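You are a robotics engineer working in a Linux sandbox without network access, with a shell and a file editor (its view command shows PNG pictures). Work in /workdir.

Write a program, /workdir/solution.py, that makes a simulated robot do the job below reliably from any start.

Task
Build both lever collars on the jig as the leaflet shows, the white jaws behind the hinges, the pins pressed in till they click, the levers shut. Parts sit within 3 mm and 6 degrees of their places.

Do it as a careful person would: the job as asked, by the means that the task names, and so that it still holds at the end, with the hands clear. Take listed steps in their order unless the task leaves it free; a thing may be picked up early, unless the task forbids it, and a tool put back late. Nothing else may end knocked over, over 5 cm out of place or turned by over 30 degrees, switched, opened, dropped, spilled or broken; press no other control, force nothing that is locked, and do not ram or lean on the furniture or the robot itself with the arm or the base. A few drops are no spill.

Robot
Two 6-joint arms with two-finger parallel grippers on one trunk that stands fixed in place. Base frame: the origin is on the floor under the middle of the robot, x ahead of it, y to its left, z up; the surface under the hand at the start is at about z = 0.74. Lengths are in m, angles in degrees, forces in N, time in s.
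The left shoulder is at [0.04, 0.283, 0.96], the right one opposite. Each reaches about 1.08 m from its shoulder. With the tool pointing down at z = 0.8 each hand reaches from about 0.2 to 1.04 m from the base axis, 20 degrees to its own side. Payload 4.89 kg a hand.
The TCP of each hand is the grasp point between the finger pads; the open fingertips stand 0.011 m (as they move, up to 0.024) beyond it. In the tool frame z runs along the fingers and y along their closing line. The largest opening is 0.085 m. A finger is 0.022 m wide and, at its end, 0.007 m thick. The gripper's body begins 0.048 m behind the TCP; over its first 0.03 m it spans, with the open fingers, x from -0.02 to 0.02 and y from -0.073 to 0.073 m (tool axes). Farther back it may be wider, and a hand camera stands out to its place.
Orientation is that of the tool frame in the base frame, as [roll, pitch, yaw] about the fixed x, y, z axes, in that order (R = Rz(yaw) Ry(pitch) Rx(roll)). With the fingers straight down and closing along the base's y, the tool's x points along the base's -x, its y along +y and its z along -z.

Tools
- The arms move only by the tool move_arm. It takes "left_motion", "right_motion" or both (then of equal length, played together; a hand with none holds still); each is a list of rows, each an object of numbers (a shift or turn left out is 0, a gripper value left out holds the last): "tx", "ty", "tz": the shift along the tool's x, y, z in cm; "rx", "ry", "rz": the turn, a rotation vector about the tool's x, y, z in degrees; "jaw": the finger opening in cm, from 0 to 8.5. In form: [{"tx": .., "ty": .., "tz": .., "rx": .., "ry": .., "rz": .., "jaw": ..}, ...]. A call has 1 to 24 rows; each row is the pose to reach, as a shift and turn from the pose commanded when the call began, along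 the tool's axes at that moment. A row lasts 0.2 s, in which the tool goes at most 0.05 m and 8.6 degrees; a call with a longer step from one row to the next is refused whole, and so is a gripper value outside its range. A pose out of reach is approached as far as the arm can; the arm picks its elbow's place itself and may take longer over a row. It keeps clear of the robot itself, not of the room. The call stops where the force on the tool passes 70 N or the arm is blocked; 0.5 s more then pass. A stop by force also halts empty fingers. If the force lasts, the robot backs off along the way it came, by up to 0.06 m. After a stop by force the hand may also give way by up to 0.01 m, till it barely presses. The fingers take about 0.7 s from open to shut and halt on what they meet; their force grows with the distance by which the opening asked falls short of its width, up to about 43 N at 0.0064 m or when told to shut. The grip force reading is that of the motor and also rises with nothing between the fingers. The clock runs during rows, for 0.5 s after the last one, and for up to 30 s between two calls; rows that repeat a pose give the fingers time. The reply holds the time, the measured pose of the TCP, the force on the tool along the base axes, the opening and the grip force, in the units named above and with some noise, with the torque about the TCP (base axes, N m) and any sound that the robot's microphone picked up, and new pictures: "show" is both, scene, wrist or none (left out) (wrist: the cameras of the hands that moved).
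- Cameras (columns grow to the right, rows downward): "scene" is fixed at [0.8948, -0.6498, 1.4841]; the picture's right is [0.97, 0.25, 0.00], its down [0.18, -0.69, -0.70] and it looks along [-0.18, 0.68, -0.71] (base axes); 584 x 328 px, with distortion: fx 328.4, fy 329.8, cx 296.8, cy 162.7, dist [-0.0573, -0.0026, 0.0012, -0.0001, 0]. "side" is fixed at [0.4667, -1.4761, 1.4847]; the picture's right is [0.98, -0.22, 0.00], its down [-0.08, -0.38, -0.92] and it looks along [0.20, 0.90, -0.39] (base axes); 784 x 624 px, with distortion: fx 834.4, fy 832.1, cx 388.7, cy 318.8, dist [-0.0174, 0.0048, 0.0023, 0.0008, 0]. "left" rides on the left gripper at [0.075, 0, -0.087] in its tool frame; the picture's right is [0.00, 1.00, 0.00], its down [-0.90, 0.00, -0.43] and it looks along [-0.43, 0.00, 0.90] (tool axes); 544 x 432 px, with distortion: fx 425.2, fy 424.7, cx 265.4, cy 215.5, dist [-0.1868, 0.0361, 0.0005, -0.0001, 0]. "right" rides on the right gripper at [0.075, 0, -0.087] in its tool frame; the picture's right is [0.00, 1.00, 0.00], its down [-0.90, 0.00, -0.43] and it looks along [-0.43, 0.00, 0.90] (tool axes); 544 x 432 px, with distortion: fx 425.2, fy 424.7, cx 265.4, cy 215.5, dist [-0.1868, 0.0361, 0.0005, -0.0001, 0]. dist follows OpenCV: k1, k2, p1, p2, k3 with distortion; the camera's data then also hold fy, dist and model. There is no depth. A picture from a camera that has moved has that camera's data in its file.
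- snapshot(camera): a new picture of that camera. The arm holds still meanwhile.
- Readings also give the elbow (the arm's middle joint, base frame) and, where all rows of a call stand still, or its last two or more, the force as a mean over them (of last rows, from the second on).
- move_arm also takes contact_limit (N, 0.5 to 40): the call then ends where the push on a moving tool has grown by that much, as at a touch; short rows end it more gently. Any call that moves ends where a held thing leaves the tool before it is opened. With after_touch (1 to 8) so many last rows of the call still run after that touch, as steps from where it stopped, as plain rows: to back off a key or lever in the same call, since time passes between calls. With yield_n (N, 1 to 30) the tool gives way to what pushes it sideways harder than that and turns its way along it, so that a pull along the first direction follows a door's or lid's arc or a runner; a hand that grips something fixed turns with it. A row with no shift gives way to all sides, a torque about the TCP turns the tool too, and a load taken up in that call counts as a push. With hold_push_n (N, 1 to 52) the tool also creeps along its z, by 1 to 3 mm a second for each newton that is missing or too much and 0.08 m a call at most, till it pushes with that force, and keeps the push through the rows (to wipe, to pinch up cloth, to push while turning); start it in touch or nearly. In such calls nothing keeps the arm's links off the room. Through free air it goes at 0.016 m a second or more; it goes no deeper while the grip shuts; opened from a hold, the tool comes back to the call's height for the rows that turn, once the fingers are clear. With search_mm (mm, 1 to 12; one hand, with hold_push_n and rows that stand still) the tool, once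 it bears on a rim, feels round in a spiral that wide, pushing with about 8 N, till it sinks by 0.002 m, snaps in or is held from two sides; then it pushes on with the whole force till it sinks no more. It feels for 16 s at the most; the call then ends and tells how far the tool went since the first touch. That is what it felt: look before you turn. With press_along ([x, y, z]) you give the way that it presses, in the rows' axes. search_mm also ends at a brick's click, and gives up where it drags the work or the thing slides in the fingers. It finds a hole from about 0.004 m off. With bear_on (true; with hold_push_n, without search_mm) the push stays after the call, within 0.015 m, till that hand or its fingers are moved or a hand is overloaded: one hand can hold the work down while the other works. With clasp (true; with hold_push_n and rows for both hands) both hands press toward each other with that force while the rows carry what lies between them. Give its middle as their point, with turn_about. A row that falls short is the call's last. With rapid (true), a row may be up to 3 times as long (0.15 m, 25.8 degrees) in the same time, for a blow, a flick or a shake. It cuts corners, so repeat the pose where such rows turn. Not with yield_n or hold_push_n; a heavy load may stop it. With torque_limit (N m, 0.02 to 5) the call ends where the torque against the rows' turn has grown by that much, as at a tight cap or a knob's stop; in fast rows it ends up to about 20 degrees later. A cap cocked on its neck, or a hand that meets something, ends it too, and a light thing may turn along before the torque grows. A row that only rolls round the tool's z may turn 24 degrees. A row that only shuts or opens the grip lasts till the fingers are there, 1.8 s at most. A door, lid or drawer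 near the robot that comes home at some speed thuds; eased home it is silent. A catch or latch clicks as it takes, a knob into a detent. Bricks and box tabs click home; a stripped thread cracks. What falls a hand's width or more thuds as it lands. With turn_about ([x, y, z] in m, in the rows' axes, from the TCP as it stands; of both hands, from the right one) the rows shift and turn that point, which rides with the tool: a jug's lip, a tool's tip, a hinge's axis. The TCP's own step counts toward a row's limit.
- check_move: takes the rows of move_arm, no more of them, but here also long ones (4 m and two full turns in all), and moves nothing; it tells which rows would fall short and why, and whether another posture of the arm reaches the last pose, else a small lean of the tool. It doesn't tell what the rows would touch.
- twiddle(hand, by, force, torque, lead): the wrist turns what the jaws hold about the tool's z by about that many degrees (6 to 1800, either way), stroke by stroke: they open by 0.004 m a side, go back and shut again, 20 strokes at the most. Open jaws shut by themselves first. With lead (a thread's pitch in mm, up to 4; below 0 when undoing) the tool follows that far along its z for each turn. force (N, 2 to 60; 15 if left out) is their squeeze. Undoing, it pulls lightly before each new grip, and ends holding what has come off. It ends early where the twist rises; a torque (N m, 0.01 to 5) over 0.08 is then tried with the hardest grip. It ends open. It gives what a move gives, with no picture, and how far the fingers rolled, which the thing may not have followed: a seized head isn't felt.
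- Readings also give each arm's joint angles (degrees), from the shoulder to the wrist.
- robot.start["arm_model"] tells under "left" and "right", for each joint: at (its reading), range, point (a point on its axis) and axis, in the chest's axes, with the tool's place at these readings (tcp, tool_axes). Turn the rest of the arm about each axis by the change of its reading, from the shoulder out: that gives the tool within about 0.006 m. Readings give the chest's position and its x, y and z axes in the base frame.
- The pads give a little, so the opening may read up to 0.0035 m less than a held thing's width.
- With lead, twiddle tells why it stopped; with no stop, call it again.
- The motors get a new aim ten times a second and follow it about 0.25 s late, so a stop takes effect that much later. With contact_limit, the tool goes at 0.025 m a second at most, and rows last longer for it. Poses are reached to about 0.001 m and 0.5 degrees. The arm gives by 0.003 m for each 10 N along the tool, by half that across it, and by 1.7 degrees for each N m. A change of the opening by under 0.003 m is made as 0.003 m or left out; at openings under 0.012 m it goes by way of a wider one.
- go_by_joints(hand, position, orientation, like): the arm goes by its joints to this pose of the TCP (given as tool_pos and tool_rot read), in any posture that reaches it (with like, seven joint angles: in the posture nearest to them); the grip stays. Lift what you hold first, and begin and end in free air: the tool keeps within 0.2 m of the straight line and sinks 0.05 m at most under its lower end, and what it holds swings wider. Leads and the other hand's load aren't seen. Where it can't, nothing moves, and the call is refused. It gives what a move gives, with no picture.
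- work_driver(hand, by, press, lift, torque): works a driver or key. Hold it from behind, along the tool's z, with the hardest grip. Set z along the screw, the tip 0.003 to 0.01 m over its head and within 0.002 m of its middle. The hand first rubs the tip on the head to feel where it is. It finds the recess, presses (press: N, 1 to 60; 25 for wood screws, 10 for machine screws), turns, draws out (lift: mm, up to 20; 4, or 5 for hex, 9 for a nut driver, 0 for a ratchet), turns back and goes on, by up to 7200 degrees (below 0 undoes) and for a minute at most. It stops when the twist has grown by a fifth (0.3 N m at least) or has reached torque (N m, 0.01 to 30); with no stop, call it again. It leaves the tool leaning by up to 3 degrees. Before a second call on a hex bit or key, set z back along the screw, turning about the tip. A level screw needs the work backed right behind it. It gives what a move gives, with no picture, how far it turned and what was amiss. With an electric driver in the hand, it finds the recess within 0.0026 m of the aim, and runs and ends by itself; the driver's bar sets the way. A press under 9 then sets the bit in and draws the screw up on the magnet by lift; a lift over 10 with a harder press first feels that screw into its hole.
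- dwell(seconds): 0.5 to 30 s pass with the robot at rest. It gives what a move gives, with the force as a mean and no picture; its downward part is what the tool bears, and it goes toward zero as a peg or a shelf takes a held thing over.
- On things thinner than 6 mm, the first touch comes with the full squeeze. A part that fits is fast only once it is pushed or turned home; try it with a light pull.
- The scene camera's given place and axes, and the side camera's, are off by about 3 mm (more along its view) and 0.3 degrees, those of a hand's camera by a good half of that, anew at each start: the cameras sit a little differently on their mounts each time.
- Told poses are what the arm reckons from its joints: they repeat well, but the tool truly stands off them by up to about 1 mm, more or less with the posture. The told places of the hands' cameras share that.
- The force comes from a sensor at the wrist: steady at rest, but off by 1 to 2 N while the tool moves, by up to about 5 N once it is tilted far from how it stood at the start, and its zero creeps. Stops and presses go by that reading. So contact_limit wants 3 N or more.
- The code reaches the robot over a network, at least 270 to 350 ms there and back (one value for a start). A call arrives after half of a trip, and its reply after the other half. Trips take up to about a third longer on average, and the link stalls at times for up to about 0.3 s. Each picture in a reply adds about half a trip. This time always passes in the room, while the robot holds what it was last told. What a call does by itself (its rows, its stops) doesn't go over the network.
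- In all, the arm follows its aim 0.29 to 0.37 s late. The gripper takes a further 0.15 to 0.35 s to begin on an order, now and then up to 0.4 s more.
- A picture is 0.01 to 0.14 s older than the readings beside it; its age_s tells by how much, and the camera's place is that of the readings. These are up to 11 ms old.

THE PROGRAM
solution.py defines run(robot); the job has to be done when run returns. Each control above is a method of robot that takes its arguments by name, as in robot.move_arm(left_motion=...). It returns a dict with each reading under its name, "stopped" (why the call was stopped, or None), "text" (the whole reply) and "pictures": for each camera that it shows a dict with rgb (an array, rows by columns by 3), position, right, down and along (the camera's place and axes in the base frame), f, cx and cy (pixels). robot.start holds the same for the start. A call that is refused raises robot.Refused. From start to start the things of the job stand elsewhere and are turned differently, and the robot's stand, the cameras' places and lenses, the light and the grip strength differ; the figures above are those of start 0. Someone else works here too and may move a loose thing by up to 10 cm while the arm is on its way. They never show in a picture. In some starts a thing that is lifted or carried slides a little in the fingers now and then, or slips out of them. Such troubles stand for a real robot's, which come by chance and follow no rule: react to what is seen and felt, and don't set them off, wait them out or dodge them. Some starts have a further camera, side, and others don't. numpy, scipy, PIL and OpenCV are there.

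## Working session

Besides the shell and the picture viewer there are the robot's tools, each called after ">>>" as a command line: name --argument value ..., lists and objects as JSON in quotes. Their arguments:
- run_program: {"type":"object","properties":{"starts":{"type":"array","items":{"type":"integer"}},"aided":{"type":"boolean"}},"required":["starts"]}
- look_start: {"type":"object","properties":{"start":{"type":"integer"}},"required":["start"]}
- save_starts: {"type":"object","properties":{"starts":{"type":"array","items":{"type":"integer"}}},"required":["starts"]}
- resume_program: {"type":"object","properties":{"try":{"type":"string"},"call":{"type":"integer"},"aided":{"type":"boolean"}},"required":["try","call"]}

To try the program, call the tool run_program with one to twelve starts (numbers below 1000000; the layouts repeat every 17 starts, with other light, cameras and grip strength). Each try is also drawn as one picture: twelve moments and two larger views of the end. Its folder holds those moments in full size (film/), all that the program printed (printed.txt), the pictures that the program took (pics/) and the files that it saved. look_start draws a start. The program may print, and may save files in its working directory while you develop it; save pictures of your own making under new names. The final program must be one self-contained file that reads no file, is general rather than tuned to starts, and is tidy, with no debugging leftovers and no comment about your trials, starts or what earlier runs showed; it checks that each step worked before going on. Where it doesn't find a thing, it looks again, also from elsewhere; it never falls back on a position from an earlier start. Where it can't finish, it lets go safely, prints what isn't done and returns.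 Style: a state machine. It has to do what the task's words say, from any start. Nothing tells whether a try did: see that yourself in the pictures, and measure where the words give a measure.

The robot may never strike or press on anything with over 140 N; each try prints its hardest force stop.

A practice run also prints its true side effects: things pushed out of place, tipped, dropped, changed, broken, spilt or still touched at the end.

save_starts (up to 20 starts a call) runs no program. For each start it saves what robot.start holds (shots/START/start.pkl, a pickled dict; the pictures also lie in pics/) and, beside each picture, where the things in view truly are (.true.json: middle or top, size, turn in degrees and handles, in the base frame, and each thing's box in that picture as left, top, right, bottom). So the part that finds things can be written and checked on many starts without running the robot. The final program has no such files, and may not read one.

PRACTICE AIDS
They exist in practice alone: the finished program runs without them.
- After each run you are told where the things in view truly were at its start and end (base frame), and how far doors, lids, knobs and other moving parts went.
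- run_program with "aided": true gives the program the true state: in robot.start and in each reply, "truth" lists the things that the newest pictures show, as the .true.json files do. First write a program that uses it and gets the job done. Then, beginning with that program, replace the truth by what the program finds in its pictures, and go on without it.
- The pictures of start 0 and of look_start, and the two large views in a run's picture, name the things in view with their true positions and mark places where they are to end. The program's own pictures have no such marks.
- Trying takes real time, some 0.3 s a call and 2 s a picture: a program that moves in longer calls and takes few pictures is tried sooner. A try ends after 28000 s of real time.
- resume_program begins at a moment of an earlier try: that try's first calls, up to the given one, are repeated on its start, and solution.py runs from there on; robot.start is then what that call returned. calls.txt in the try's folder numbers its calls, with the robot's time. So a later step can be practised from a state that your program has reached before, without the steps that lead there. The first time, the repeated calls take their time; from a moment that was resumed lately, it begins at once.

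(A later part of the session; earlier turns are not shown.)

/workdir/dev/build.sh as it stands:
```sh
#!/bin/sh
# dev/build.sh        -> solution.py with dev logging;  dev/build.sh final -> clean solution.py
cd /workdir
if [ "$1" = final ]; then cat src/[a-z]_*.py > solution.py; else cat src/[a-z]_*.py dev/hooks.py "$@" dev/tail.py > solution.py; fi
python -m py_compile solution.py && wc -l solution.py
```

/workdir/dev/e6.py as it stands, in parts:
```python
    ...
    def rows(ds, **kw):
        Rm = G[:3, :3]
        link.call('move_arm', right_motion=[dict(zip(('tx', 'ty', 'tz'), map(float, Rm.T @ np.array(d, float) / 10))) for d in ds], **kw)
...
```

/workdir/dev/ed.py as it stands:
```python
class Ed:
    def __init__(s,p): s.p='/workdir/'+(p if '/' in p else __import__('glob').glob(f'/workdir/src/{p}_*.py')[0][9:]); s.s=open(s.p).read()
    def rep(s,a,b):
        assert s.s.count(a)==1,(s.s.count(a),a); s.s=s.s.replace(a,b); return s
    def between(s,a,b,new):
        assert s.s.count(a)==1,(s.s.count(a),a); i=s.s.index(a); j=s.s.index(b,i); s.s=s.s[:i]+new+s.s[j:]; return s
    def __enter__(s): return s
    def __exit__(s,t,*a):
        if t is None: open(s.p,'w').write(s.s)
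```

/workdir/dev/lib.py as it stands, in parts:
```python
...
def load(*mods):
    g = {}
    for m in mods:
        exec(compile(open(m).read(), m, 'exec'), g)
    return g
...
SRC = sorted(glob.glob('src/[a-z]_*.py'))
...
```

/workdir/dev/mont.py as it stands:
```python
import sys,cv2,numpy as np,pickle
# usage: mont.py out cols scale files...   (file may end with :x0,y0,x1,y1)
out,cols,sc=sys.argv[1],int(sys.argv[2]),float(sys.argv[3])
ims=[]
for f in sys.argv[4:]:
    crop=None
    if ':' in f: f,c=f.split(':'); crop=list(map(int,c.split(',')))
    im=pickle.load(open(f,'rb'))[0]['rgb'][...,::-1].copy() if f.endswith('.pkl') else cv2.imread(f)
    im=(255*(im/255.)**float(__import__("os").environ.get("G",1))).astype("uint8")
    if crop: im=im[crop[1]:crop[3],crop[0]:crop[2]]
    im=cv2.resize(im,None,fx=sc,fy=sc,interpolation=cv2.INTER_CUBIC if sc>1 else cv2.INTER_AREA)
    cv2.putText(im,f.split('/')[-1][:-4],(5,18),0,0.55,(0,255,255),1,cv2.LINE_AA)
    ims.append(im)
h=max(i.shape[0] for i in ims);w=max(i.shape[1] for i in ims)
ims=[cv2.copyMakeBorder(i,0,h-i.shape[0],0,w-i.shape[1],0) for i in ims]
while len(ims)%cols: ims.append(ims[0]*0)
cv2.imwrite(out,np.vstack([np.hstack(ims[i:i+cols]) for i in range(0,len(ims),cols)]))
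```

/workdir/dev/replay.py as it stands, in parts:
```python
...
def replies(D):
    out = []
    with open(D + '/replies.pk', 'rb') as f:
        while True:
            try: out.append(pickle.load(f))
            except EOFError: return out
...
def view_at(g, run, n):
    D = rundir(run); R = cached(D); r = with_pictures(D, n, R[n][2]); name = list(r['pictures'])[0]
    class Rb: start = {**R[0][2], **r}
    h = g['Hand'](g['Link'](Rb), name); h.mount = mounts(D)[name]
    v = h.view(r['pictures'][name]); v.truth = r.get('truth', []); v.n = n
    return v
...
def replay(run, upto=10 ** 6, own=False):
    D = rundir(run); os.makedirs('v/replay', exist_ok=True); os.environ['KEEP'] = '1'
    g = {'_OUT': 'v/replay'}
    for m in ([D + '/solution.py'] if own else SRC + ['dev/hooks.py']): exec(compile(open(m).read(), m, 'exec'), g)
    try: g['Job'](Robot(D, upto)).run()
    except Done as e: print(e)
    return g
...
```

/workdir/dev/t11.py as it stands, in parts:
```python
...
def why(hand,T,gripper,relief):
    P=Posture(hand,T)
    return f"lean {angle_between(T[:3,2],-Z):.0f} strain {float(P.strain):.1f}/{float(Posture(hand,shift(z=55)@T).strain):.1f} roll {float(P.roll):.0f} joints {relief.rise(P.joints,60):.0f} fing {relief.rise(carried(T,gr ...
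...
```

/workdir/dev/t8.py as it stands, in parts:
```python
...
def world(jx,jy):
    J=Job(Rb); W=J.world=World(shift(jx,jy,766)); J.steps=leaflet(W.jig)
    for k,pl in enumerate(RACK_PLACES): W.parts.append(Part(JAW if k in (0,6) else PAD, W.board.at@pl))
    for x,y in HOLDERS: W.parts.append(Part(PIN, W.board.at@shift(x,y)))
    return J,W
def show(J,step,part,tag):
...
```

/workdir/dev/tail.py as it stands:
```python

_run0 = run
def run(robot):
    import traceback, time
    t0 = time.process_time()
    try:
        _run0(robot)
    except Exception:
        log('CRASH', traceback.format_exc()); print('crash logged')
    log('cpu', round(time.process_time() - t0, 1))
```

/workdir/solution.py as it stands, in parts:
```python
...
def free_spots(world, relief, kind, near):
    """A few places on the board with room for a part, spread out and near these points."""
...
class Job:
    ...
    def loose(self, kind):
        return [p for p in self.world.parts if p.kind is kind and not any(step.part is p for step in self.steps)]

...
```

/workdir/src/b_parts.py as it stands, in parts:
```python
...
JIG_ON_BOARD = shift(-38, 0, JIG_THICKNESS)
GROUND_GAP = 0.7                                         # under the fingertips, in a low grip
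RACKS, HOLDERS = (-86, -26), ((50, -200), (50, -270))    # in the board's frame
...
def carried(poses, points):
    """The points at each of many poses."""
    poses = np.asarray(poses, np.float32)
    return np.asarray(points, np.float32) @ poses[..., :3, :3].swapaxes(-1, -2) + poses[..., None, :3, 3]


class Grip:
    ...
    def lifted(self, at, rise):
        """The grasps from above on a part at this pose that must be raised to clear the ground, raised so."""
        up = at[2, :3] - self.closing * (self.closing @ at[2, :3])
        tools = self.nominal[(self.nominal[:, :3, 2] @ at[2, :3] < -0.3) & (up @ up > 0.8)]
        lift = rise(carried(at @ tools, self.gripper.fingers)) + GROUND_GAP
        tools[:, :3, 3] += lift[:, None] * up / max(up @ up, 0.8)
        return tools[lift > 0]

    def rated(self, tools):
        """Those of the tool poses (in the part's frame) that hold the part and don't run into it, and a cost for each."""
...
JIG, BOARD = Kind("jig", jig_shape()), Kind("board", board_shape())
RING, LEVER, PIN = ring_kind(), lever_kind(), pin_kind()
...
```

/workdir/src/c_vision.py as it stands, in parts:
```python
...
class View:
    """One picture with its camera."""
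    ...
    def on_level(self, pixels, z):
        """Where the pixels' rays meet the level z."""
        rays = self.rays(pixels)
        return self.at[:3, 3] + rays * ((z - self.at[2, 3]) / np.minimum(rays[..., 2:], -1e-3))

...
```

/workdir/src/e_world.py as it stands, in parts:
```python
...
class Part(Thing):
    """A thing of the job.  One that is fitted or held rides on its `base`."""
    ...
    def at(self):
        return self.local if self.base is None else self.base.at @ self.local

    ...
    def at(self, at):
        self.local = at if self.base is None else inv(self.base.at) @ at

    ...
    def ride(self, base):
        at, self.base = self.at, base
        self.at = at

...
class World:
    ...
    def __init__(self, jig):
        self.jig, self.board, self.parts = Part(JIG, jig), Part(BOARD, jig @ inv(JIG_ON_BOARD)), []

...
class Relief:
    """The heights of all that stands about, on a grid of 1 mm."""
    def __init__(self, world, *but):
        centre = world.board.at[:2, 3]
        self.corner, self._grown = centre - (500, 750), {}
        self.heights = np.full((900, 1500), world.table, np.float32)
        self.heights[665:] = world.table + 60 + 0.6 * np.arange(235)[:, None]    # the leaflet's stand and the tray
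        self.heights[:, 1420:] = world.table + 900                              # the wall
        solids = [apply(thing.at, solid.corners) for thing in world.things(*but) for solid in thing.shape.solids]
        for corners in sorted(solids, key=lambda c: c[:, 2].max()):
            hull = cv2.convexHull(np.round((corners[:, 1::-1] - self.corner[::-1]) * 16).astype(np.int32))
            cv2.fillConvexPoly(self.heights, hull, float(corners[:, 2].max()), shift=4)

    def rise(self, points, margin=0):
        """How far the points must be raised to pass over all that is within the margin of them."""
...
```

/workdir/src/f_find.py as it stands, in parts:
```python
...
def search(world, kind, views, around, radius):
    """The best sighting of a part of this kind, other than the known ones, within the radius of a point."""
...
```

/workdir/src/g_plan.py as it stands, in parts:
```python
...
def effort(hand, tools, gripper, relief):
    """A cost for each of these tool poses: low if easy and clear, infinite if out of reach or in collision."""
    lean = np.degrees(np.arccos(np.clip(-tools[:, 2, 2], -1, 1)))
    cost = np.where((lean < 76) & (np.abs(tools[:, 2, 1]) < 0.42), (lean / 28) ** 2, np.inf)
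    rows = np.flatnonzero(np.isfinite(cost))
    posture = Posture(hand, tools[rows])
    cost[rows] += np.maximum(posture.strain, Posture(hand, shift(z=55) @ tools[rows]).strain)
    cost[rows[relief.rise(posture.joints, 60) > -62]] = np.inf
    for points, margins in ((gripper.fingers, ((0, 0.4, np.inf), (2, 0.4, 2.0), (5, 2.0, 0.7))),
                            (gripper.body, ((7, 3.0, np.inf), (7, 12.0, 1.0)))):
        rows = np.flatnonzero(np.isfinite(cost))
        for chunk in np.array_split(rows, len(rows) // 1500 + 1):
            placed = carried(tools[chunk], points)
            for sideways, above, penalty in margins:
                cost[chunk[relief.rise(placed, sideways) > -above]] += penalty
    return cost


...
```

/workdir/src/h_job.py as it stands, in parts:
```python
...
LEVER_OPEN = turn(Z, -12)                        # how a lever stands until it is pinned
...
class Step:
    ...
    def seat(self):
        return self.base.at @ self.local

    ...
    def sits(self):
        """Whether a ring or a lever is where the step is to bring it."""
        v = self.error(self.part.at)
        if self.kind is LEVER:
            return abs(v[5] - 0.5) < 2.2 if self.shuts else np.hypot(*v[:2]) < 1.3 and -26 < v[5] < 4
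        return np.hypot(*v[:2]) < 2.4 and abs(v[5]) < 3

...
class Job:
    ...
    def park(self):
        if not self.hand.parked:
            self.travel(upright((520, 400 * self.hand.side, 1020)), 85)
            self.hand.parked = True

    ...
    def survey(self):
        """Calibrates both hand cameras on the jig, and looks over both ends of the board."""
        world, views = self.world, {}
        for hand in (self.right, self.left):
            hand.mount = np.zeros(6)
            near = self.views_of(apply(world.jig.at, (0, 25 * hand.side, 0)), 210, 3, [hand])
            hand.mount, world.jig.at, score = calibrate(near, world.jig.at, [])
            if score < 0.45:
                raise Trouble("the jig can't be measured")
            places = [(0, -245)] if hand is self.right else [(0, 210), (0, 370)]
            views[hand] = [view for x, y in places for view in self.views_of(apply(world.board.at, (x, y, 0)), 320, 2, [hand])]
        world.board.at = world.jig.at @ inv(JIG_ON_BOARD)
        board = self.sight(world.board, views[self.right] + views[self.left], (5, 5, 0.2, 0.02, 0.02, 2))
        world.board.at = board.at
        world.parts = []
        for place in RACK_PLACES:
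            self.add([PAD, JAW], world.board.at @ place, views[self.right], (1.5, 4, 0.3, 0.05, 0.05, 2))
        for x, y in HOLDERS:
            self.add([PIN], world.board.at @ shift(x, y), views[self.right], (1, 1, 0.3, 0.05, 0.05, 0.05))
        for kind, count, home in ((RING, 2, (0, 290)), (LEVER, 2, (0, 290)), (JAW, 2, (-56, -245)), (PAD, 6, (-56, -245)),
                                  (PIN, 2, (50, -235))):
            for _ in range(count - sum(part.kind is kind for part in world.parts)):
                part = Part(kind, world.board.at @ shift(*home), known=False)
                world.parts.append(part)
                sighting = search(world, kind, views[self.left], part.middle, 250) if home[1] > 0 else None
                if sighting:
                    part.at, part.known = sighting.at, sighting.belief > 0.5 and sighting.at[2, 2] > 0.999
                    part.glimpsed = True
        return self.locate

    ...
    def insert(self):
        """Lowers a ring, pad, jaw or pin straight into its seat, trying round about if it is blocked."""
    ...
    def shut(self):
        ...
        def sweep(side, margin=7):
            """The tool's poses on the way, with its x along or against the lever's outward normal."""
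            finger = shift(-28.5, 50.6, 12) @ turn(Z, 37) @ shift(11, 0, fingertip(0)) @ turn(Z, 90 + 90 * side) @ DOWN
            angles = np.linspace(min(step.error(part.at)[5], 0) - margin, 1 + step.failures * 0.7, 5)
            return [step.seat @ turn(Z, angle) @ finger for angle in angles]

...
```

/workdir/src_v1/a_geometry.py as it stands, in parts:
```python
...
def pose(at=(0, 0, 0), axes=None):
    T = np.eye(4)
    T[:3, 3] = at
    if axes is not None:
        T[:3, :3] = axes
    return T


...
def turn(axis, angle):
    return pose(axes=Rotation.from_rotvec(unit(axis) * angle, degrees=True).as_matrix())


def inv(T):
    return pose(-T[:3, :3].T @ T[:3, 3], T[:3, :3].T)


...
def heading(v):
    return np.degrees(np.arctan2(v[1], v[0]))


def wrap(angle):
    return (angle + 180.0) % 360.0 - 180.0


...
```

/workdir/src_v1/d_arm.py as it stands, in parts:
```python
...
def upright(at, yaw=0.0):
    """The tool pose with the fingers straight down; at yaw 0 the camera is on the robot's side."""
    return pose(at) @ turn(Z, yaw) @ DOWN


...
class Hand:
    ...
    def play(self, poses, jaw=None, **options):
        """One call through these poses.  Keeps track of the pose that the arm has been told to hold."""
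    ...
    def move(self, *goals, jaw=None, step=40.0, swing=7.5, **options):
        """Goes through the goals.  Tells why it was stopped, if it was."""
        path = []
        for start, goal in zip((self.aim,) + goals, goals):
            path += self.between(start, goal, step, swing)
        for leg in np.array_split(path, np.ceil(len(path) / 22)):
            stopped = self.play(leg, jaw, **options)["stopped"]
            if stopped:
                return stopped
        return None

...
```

View /workdir/v/m.png

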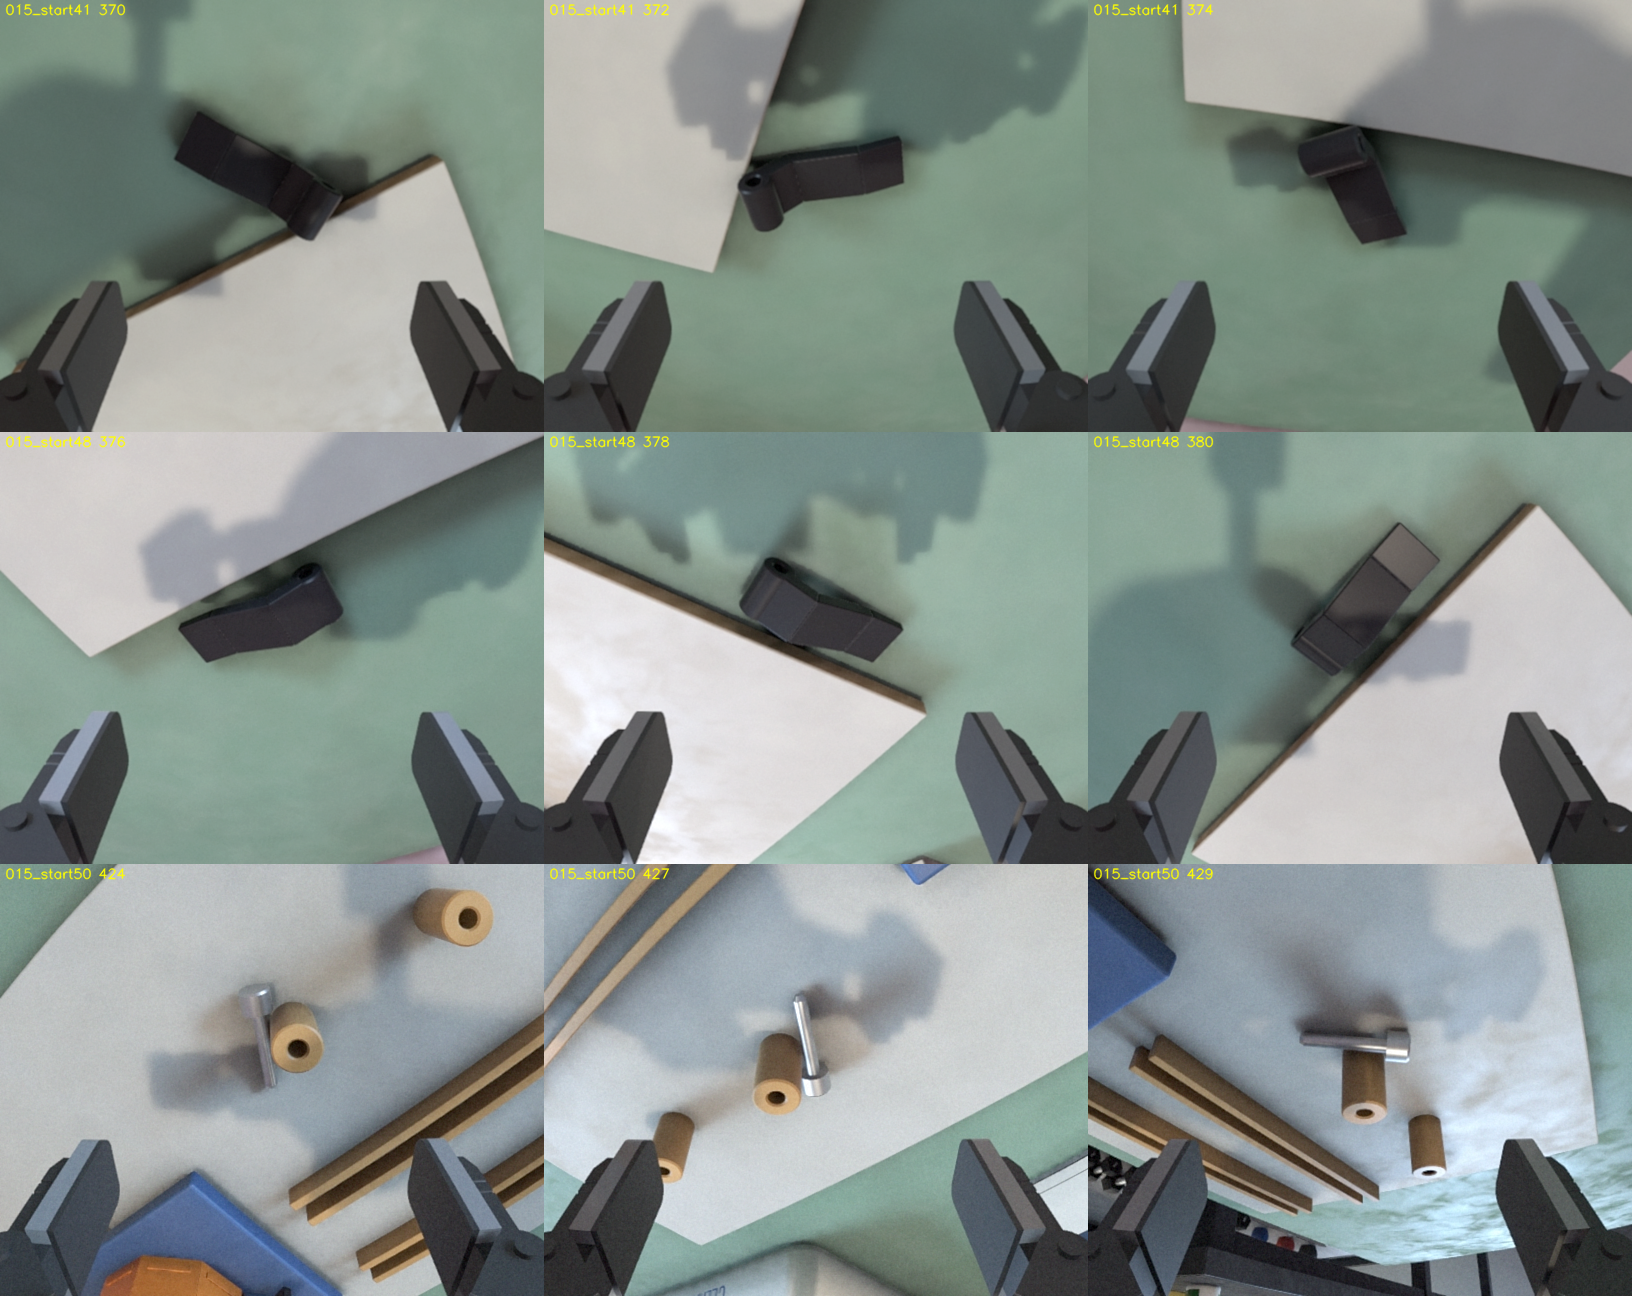

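```bash
cd /workdir; cat > dev/t13.py <<'E'
import sys; sys.path.insert(0,'dev')
src=open('dev/t11.py').read().split("if __name__")[0]; exec(src)
import replay, os
CASES={41:((777,-20),'lever',(370,372,374),(879,374,751)),48:((827,-120),'lever',(376,378,380),(924,264,745)),50:((677,-20),'pin',(424,427,429),(768,-207,757))}
def case(s):
    jig,name,calls,mid=CASES[s]; kind={'lever':LEVER,'pin':PIN}[name]
    J,W=world(*jig); W.parts=[] if name=='pin' else W.parts[8:]
    f=f'v/case{s}.npy'
    if not os.path.exists(f):
        views=[replay.view_at(g,f'015_start{s}',n) for n in calls]
        np.save(f,search(W,kind,views,np.array(mid,float),25).at)
    for k in (0,1):
        r=Part(RING,J.steps[k].seat); W.parts.append(r); J.steps[k].part=r; r.ride(W.jig)
    for k in (10,11)[:2 if name=='pin' else 1]:
        l=Part(LEVER,J.steps[k].seat@LEVER_OPEN); W.parts.append(l); l.ride(J.steps[k].base)
    p=Part(kind,np.load(f)); W.parts.append(p)
    return J,W,p,J.steps[13 if name=='pin' else 11]
if __name__=='__main__':
  for s in map(int,sys.argv[1:]):
    J,W,p,step=case(s); print('=====',s,'\n',p.at.round(2)[:3].tolist()); rel=Relief(W,p)
    lowest=max(p.kind.alike,key=lambda sp:-(p.at@sp)[2,0])
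    for n,gr in enumerate(p.kind.grips):
        t=np.concatenate([gr.nominal,gr.lifted(p.at@lowest,rel.rise)]); t2,c=gr.rated(t)
        T=p.at@lowest@t2
        ok=[int(np.isfinite(effort(h,T,gr.gripper,rel)).sum()) for h in J.hands]
        lean=np.degrees(np.arccos(np.clip(-T[:,2,2],-1,1))); m=(lean<76)&(np.abs(T[:,2,1])<0.42)
        print('grip',n,'w',round(gr.width,1),'all',len(t),'rated',len(t2),'from above',m.sum(),'feasible',ok)
        if m.any():
            h=J.left if p.kind is LEVER else J.right
            r=np.array([rel.rise(carried(x,gr.gripper.fingers),0) for x in T[m]])
            for k in np.argsort(r)[:4]: print('     ',why(h,T[m][k],gr.gripper,rel))
    show(J,step,p,'case')
E
python dev/t13.py 41 48 50
```

```text
===== 41 
 [[0.33, -0.4, 0.85, 882.74], [-0.62, 0.59, 0.52, 343.92], [-0.71, -0.7, -0.06, 758.79]]
grip 0 w 6.0 all 162 rated 138 from above 0 feasible [0, 0]
grip 1 w 7.0 all 20 rated 16 from above 0 feasible [0, 0]
grip 2 w 25.0 all 204 rated 204 from above 120 feasible [24, 0]
      lean 5 strain 0.0/0.0 roll -64 joints -256 fing -0.7 body -28.2
      lean 5 strain 0.0/0.0 roll 116 joints -256 fing -0.7 body -28.2
      lean 57 strain 0.1/0.1 roll 108 joints 763 fing -0.7 body -12.6
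      lean 57 strain 0.1/0.1 roll 107 joints 762 fing -0.7 body -12.6
grip 3 w 73.0 all 204 rated 144 from above 60 feasible [0, 0]
      lean 72 strain 0.0/0.0 roll 27 joints 13 fing 9.3 body 72.2
      lean 72 strain 0.7/0.7 roll -153 joints 13 fing 9.3 body 12.9
      lean 17 strain 1.0/1.0 roll -159 joints -247 fing 9.4 body -19.5
      lean 17 strain 0.0/0.0 roll 21 joints -247 fing 9.4 body -19.5
grip 4 w 72.5 all 204 rated 136 from above 60 feasible [0, 0]
      lean 72 strain 0.0/0.0 roll 16 joints 12 fing 6.8 body 73.3
      lean 72 strain 1.2/1.2 roll -164 joints 12 fing 6.8 body 13.3
      lean 6 strain 0.8/0.8 roll -156 joints -246 fing 6.9 body -26.7
      lean 6 strain 0.0/0.0 roll 24 joints -246 fing 6.9 body -30.6
grip 5 w 71.9 all 204 rated 102 from above 58 feasible [0, 0]
      lean 72 strain 0.0/0.0 roll 13 joints 13 fing 10.7 body 72.9
      lean 72 strain 1.4/1.4 roll -167 joints 13 fing 10.7 body 13.1
      lean 3 strain 0.0/0.0 roll 25 joints -247 fing 10.9 body -26.6
      lean 3 strain 0.8/0.8 roll -155 joints -247 fing 10.9 body -22.7
case          left  cost 34.4 grip 2 lean 5->3 roll -64->-14 tip [880.  370.7 743.2] via (array([872.8, 256.2, 768.1]), array([-0.7, -0.7, -0. ])) 3.4s
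   then       left  cost 21.8 grip 4 lean 45->45 roll -127->57 tip [848.1 273.9 764.3] via (array([790. , 196.2, 751.5]), array([0., 0., 1.])) 3.6s
   then       left  cost 2.8 grip 0 lean 0->0 roll -17->-38 tip [842.6 168.4 760. ] via None 0.1s
===== 48 
 [[-0.47, 0.88, 0.03, 895.14], [0.01, -0.02, 1.0, 252.72], [0.88, 0.47, -0.0, 746.85]]
grip 0 w 6.0 all 162 rated 138 from above 0 feasible [0, 0]
grip 1 w 7.0 all 20 rated 16 from above 0 feasible [0, 0]
grip 2 w 25.0 all 204 rated 152 from above 68 feasible [3, 0]
      lean 55 strain 0.0/0.0 roll -0 joints -92 fing -0.7 body 19.7
      lean 55 strain inf/inf roll 180 joints -92 fing -0.7 body -15.1
      lean 25 strain 0.0/0.0 roll -0 joints -204 fing -0.7 body -31.3
      lean 25 strain inf/inf roll 180 joints -204 fing -0.7 body -31.3
grip 3 w 73.0 all 198 rated 198 from above 120 feasible [24, 0]
      lean 15 strain 0.4/0.7 roll -86 joints -240 fing -0.7 body -23.1
      lean 15 strain 0.5/0.8 roll -85 joints -240 fing -0.7 body -23.1
      lean 15 strain 0.3/0.6 roll -86 joints -240 fing -0.7 body -23.1
      lean 15 strain 0.4/0.7 roll 94 joints -240 fing -0.7 body -23.1
grip 4 w 72.5 all 198 rated 136 from above 62 feasible [0, 0]
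      lean 12 strain inf/inf roll -90 joints -187 fing 11.5 body -8.7
      lean 12 strain inf/inf roll 90 joints -187 fing 11.5 body -8.7
      lean 12 strain inf/inf roll 90 joints -187 fing 11.5 body -8.7
      lean 12 strain inf/inf roll -90 joints -187 fing 11.5 body -8.7
grip 5 w 71.9 all 198 rated 102 from above 32 feasible [0, 0]
      lean 34 strain inf/inf roll 98 joints -148 fing 17.9 body 9.3
      lean 34 strain inf/inf roll -82 joints -148 fing 17.9 body 9.3
      lean 34 strain inf/inf roll -98 joints 650 fing 17.9 body -2.7
      lean 34 strain inf/inf roll 82 joints 650 fing 17.9 body -2.7
case          left  cost 34.8 grip 3 lean 0->0 roll -90->-51 tip [924.4 264.5 740.7] via (array([862.7, 104.6, 759.4]), array([0.9, 0.5, 0. ])) 3.1s
   then       left  cost 21.5 grip 3 lean 45->45 roll 127->-17 tip [883.4 127.3 760.5] via (array([810.3, 122.9, 751.5]), array([0., 0., 1.])) 3.6s
   then       right cost 1.8 grip 0 lean 0->0 roll -141->-72 tip [782.5  70.3 760. ] via None 0.1s
===== 50 
 [[0.09, 0.5, 0.86, 748.72], [-0.05, 0.86, -0.5, -196.1], [-0.99, -0.0, 0.1, 755.02]]
grip 0 w 12.0 all 224 rated 128 from above 114 feasible [0, 2]
      lean 0 strain 0.0/0.0 roll -35 joints -238 fing -0.7 body -9.3
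      lean 0 strain 0.2/0.2 roll 145 joints -238 fing -0.7 body -9.3
      lean 0 strain 0.0/0.0 roll -35 joints -235 fing 2.1 body -6.5
      lean 0 strain 0.2/0.2 roll 145 joints -235 fing 2.1 body -6.5
grip 1 w 5.6 all 174 rated 60 from above 60 feasible [0, 6]
      lean 14 strain 0.3/0.3 roll 146 joints -233 fing -1.2 body -6.3
      lean 14 strain 0.0/0.0 roll -34 joints -233 fing -1.2 body -6.3
      lean 0 strain 0.1/0.1 roll 143 joints -238 fing -0.7 body -9.2
      lean 0 strain 0.1/0.1 roll 142 joints -238 fing -0.7 body -9.2
case          right cost 21.6 grip 1 lean 0->0 roll -37->141 tip [ 750.3 -197.   753.5] via (array([ 829. , -161.8,  754.4]), array([-1. ,  0. ,  0.1])) 1.8s
   then       right cost 6.9 grip 0 lean 38->46 roll 137->10 tip [ 801.6 -146.   759.5] via None 0.1s
```

```bash
cd /workdir; cat src/[a-z]_*.py dev/hooks.py dev/tail.py | diff - runs/015_start41/solution.py | head -20; cat > dev/t14.py <<'E'
import sys; sys.path.insert(0,'dev')
import replay, numpy as np
from lib import *
run,upto=sys.argv[1],int(sys.argv[2])
g=replay.replay(run,upto); globals().update(g); J=g['_JOB'][0]; W=J.world
print(W.board.at.round(4), W.jig.at.round(4), W.table)
p=J.loose(J.step.kind)[0]; rel=Relief(W,p); print('relief at board centre', rel.rise(W.board.at[None,:3,3]+(60,200,0)))
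print(free_spots(W,rel,p.kind,(p.middle,)))
E
time python dev/t14.py 015_start50 382
```

```text
end
[[  1.   -0.    0.  715.4]
 [  0.    1.    0.  -20.6]
 [ -0.   -0.    1.  752.2]
 [  0.    0.    0.    1. ]] [[  1.    0.    0.  676.9]
 [ -0.    1.   -0.  -20.8]
 [ -0.    0.    1.  766.8]
 [  0.    0.    0.    1. ]] 740.2197889295568
relief at board centre 0.39947376575571525
[(array([ 810.5, -151.4,  752.1]), np.float64(0.3523045905404675)), (array([810.4, -69.6, 752.1]), np.float64(0.720716379391177)), (array([810.4,  12.2, 752. ]), np.float64(1.1177363177003563)), (array([ 829.5, -233.2,  752.1]), np.float64(1.3363332730285564)), (array([810.3,  94. , 752. ]), np.float64(1.5211264423665634))]
real	2m12.779s
user	3m2.911s
sys	0m1.240s
```

```bash
cd /workdir; grep -n -B3 -A3 "steps farther" runs/015_start48/log.txt | cut -c1-200; n=$(grep "steps farther" runs/015_start48/log.txt | head -1 | sed 's/^\[\([0-9]*\)\].*/\1/'); sed -n "$((n-3)),$((n+3))p" runs/015_start48/trace.txt | cut -c1-220
```

```text
67-[91] > plan t259
68-[91]   leg right cost 1.4 grip 0 part [ 779.1 -290.2  752.1] y-0.9 t0.2 lean 0 roll -91 via None cpu 0.2
69-[91] > approach t259
70:[92] ## trouble: row 1 steps farther than a row can; nothing moved
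71-[92] > recover t262
72-[93] > locate t264
73-[93] ## step: jaw in ring 1
[89] t256.2 l1 p[ 834.3 -168.8  792.7] r[179.8, 19.6, 134.7] F[0.8, -0.3, 0.7] w84.8   
[90] t257.8 l3 p[ 834.3 -168.8  837.5] r[179.8, 19.6, 134.7] F[0.6, -0.5, 0.4] w84.8   
[91] t259.0 l1 p[ 834.3 -168.8  837.4] r[179.8, 19.6, 134.7] F[0.7, -0.8, 0.3] w84.8 {'show': 'wrist'}  
[92] t262.0 l13 p[ 833.1 -167.7  994.2] r[180.0, 20.1, 134.8] F[0.8, -0.9, 0.3] w84.8   
[93] t263.5 l1 p[ 833.2 -167.7  994.3] r[180.0, 20.1, 134.8] F[1.1, -1.0, 0.4] w84.8   
[94] t264.9 l19 p[ 831.  -166.1 1005.5] r[179.9, 20.3, 134.8] F[0.7, -0.9, 0.1] w84.8   
[95] t269.7 l18 p[ 519.1  399.4 1461.8] r[179.9, 0.3, 179.9] F[0.2, -0.4, -0.4] w84.8   
```

```bash
cd /workdir; ls shots/14/pics shots/7/pics; python dev/mont.py v/m.png 2 1.0 shots/14/pics/000_scene.png shots/7/pics/000_scene.png $(ls shots/14/pics/000_side.png shots/7/pics/000_side.png shots/0/pics/000_side.png shots/2/pics/000_side.png shots/3/pics/000_side.png 2>/dev/null | head -2); for d in runs/015*; do echo $d $(grep -oE "p\[[^]]*\]" $d/trace.txt | awk '{gsub(/[\]\[p]/," "); if ($3>m) m=$3} END {print m}'); done
```

```text
shots/14/pics:
000_left.json
000_left.png
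000_left.true.json
000_right.json
000_right.png
000_right.true.json
000_scene.json
000_scene.png
000_scene.true.json
000_side.json
000_side.png
000_side.true.json

shots/7/pics:
000_left.json
000_left.png
000_left.true.json
000_right.json
000_right.png
000_right.true.json
000_scene.json
000_scene.png
000_scene.true.json
000_side.json
000_side.png
000_side.true.json
runs/015_start34 1028.9
runs/015_start35 1030.
runs/015_start38 1030.6
runs/015_start41 1029.9
runs/015_start44 1030.2
runs/015_start47 1030.1
runs/015_start48 1462.1
runs/015_start50 1029.3
```

View /workdir/v/m.png

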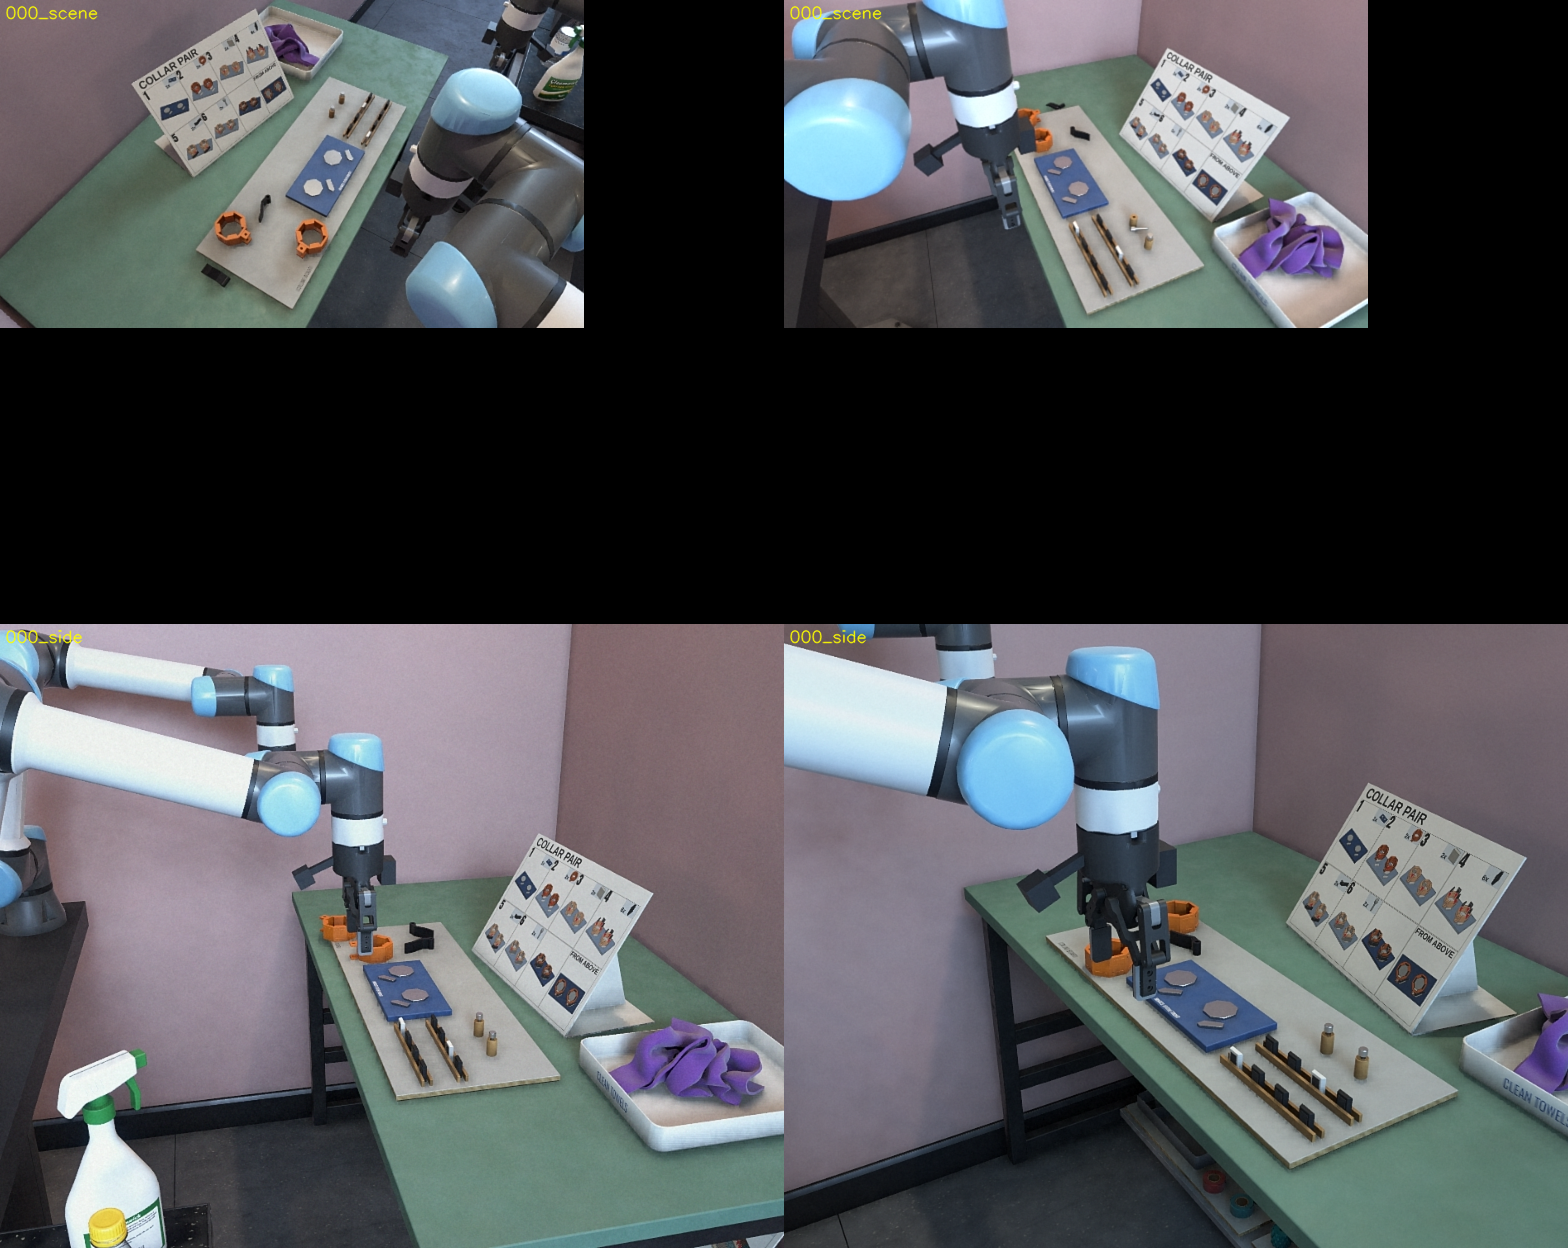

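```bash
cd /workdir; cat > /tmp/w.py <<'E'
import sys; sys.path.insert(0,'dev')
from lib import *
globals().update(load(*SRC))
for s,px in ((0,[(293,269),(520,255)]),(14,[(181,262),(470,208)])):
    S=pickle.load(open(f'shots/{s}/start.pkl','rb')); v=View(S['pictures']['side'])
    b=[t for t in json.load(open(f'shots/{s}/pics/000_side.true.json')) if 'board' in t['name']] if isinstance(json.load(open(f'shots/{s}/pics/000_side.true.json')),list) else None
    print(s,v.on_level(np.array(px,float),740).round(0), b and b[0]['centre'])
for s in range(17):
    S=pickle.load(open(f'shots/{s}/start.pkl','rb')); print(s,S['left_tool_pos'],S['right_tool_pos'],S['left_elbow'])
E
python /tmp/w.py; grep -h "park\|^\[[1-4]\] " runs/015_start48/trace.txt | head -4 | cut -c1-120; python - <<'E'
import sys; sys.path.insert(0,'/workdir/dev')
import os; os.chdir('/workdir')
import replay
R=replay.replies('runs/015_start48')
for n in (1,2,3,4): print(R[n][2].get('left_elbow'), R[n][2].get('left_tool_pos'), R[n][2].get('left_joint angles'))
E
```

```text
0 [[ 682.  658.  740.]
 [1324.  637.  740.]] None
14 [[ 680.  573.  740.]
 [1416.  553.  740.]] None
0 [0.6171, 0.2027, 1.0664] [0.6786, -0.3295, 1.0106] [0.154, 0.3991, 1.374]
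1 [0.5741, 0.2685, 1.0218] [0.7047, -0.3933, 1.0288] [0.105, 0.4108, 1.383]
2 [0.6011, 0.1598, 1.0509] [0.6557, -0.3511, 0.9994] [0.158, 0.3911, 1.3729]
3 [0.6473, 0.1794, 1.0108] [0.4892, -0.3374, 1.0218] [0.2, 0.388, 1.36]
4 [0.524, 0.1989, 1.024] [0.7238, -0.3315, 1.0019] [0.0811, 0.4089, 1.3841]
5 [0.6134, 0.2718, 1.0839] [0.5472, -0.2411, 1.0102] [0.128, 0.4109, 1.3789]
6 [0.5666, 0.2527, 0.9937] [0.5223, -0.2041, 1.0056] [0.112, 0.4101, 1.3821]
7 [0.5826, 0.1914, 1.0359] [0.5702, -0.3078, 1.0434] [0.1331, 0.3999, 1.378]
8 [0.6489, 0.2192, 1.0864] [0.5707, -0.3227, 1.0505] [0.176, 0.3999, 1.368]
9 [0.5203, 0.2082, 0.9957] [0.6074, -0.3582, 1.0451] [0.0829, 0.4091, 1.384]
10 [0.6525, 0.2396, 1.0799] [0.5141, -0.2233, 1.082] [0.1751, 0.4039, 1.3689]
11 [0.6703, 0.2185, 1.0102] [0.5133, -0.2248, 1.0705] [0.21, 0.397, 1.3569]
12 [0.5396, 0.1519, 1.0466] [0.657, -0.3499, 1.087] [0.108, 0.4001, 1.382]
13 [0.694, 0.2003, 0.9986] [0.6175, -0.3008, 0.9951] [0.2368, 0.3891, 1.345]
14 [0.5851, 0.1023, 1.0855] [0.5488, -0.412, 1.0243] [0.162, 0.3779, 1.3711]
15 [0.5457, 0.1286, 1.0357] [0.6828, -0.2878, 1.0246] [0.126, 0.3919, 1.3789]
16 [0.6155, 0.2621, 1.0616] [0.6888, -0.3916, 1.0215] [0.1359, 0.4099, 1.3782]
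[1] t2.2 l7 p[ 519.6  400.3 1019.9] r[-179.7, 0.0, 180.0] F[0.1, -0.2, 0.0] w85.1   
[2] t3.8 r3 p[ 518.9 -399.5 1019.3] r[179.9, 0.2, 180.0] F[0.2, 0.0, -0.5] w85.1   
[3] t6.8 r8 p[ 700.5 -128.  1030.2] r[-179.9, -0.1, 180.0] F[0.0, -0.6, 0.2] w85.1   
[4] t7.9 r1 p[ 700.5 -128.1 1030.2] r[179.9, 0.1, -180.0] F[-0.3, -0.5, -0.2] w85.1 {'show': 'wrist'}  
[0.0301, 0.405, 1.3841] [0.5196, 0.4003, 1.0199] [-14.6, -4.4, 0.0, 112.5, 108.0, 89.7, -14.7]
[0.0311, 0.405, 1.384] [0.5197, 0.4001, 1.0199] [-14.5, -4.3, 0.0, 112.4, 108.0, 90.0, -14.5]
[0.0301, 0.405, 1.3841] [0.5195, 0.4002, 1.02] [-14.5, -4.4, 0.0, 112.5, 108.1, 90.0, -14.5]
[0.0309, 0.4052, 1.384] [0.5196, 0.3998, 1.02] [-14.4, -4.4, 0.0, 112.4, 108.0, 90.0, -14.4]
```

```bash
cd /workdir; cat > /tmp/e1.py <<'E'
import sys; sys.path.insert(0,'/workdir/dev')
from ed import Ed
with Ed('e') as e:
    e.rep("""        self.heights[665:] = world.table + 60 + 0.6 * np.arange(235)[:, None]    # the leaflet's stand and the tray
        self.heights[:, 1420:] = world.table + 900                              # the wall
""","""        self.heights[665:] = world.table + 60 + 0.6 * np.arange(235)[:, None]    # the leaflet's stand and the tray
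""")
    e.rep("        self.corner, self._grown = centre - (500, 750), {}\n","        self.corner, self.wall, self._grown = centre - (500, 750), centre[1] + WALL, {}\n")
    e.rep("""        self.jig, self.board, self.parts = Part(JIG, jig), Part(BOARD, jig @ inv(JIG_ON_BOARD)), []""",
          """        self.jig, self.board, self.parts = Part(JIG, plumb(jig)), Part(BOARD, plumb(jig) @ inv(JIG_ON_BOARD)), []""")
with Ed('b') as e:
    e.rep("GROUND_GAP = 0.7 ","WALL = 670.0                                             # to the left of the board's middle\nGROUND_GAP = 0.7 ")
with Ed('a') as e:
    e.rep("def wrap(angle):",'''def plumb(T):
    """The pose without its tilt."""
    return pose(T[:3, 3]) @ turn(Z, heading(T[:3, 0]))


def wrap(angle):''')
with Ed('g') as e:
    e.rep("""    cost[rows[relief.rise(posture.joints, 60) > -62]] = np.inf
""","""    cost[rows[relief.rise(posture.joints, 60) > -62]] = np.inf
    cost[rows[np.maximum(posture.joints[..., 1].max(-1) + 65, tools[rows, 1, 3] + 115) > relief.wall]] = np.inf
""")
with Ed('d') as e:
    e.rep("""        for leg in np.array_split(path, np.ceil(len(path) / 22)):
            stopped = self.play(leg, jaw, **options)["stopped"]""","""        for leg in np.array_split(path, np.ceil(len(path) / 21)):
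            stopped = self.play(self.between(self.aim, leg[0], 48, 8.3) + list(leg[1:]), jaw, **options)["stopped"]""")
with Ed('h') as e:
    e.rep("upright((520, 400 * self.hand.side, 1020))","upright((520, 360 * self.hand.side, 1020))")
    e.rep("world.board.at = board.at\n","world.board.at = plumb(board.at)\n")
    e.rep("- margin, 1 + step.failures * 0.7, 5)","- margin, min(step.failures - 0.7, 3), 5)")
    e.rep("return abs(v[5] - 0.5) < 2.2 if self.shuts","return -2.5 < v[5] < 4.5 if self.shuts")
E
python /tmp/e1.py; python dev/t13.py 41 48 50 | grep -E "case|then"; dev/build.sh
```

```text
case          left  cost 34.4 grip 2 lean 5->3 roll -64->-14 tip [880.  370.7 743.2] via (array([872.8, 256.2, 768.1]), array([-0.7, -0.7, -0. ])) 3.2s
   then       left  cost 21.8 grip 4 lean 45->45 roll -127->57 tip [848.1 273.9 764.3] via (array([790. , 196.2, 751.5]), array([0., 0., 1.])) 3.3s
   then       left  cost 2.8 grip 0 lean 0->0 roll -17->-38 tip [842.6 168.4 760. ] via None 0.1s
case          left  cost 34.8 grip 3 lean 0->0 roll -90->-51 tip [924.4 264.5 740.7] via (array([862.7, 104.6, 759.4]), array([0.9, 0.5, 0. ])) 2.9s
   then       left  cost 21.5 grip 3 lean 45->45 roll 127->-17 tip [883.4 127.3 760.5] via (array([810.3, 122.9, 751.5]), array([0., 0., 1.])) 3.2s
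   then       right cost 1.8 grip 0 lean 0->0 roll -141->-72 tip [782.5  70.3 760. ] via None 0.1s
case          right cost 21.6 grip 1 lean 0->0 roll -37->141 tip [ 750.3 -197.   753.5] via (array([ 829. , -161.8,  754.4]), array([-1. ,  0. ,  0.1])) 1.7s
   then       right cost 6.9 grip 0 lean 38->46 roll 137->10 tip [ 801.6 -146.   759.5] via None 0.1s
2066 solution.py
```

```bash
cd /workdir; ls runs | tail -4; grep -n "plumb\|WALL\|relief.wall" solution.py | head
```

```text
015_start44
015_start47
015_start48
015_start50
73:def plumb(T):
225:WALL = 670.0                                             # to the left of the board's middle
867:        self.jig, self.board, self.parts = Part(JIG, plumb(jig)), Part(BOARD, plumb(jig) @ inv(JIG_ON_BOARD)), []
894:        self.corner, self.wall, self._grown = centre - (500, 750), centre[1] + WALL, {}
1168:    cost[rows[np.maximum(posture.joints[..., 1].max(-1) + 65, tools[rows, 1, 3] + 115) > relief.wall]] = np.inf
1537:        world.board.at = plumb(board.at)
```

```bash
cd /workdir; timeout 200 python dev/replay.py 015_start34 70; tail -5 v/replay/log.txt | cut -c1-160
```

```text
diverged at 2
[0] > find_jig t0
```

```bash
cd /workdir; sed -i 's/360 \* self.hand.side/400 * self.hand.side/' src/h_job.py; timeout 300 python dev/replay.py 015_start34 70; tail -4 v/replay/log.txt | cut -c1-160; sed -i 's/400 \* self.hand.side/360 * self.hand.side/' src/h_job.py; dev/build.sh
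```

```text
diverged at 32
[0] > find_jig t0
[4] > survey t8
[11]   calibrate [-2.3  0.5 -1.7  0.  -0.   0.1] [826.5 -19.1 766. ] y-0.0 t0.0 0.68 T:[-0.5  0.9 -0.8] yaw 90.0 tilt 0/0
[24]   calibrate [ 0.   2.8 -2.4  0.   0.  -0.1] [827.2 -19.9 766.3] y-0.0 t0.0 0.7 T:[ 0.2  0.1 -0.5] yaw 90.0 tilt 0/0
2066 solution.py
```

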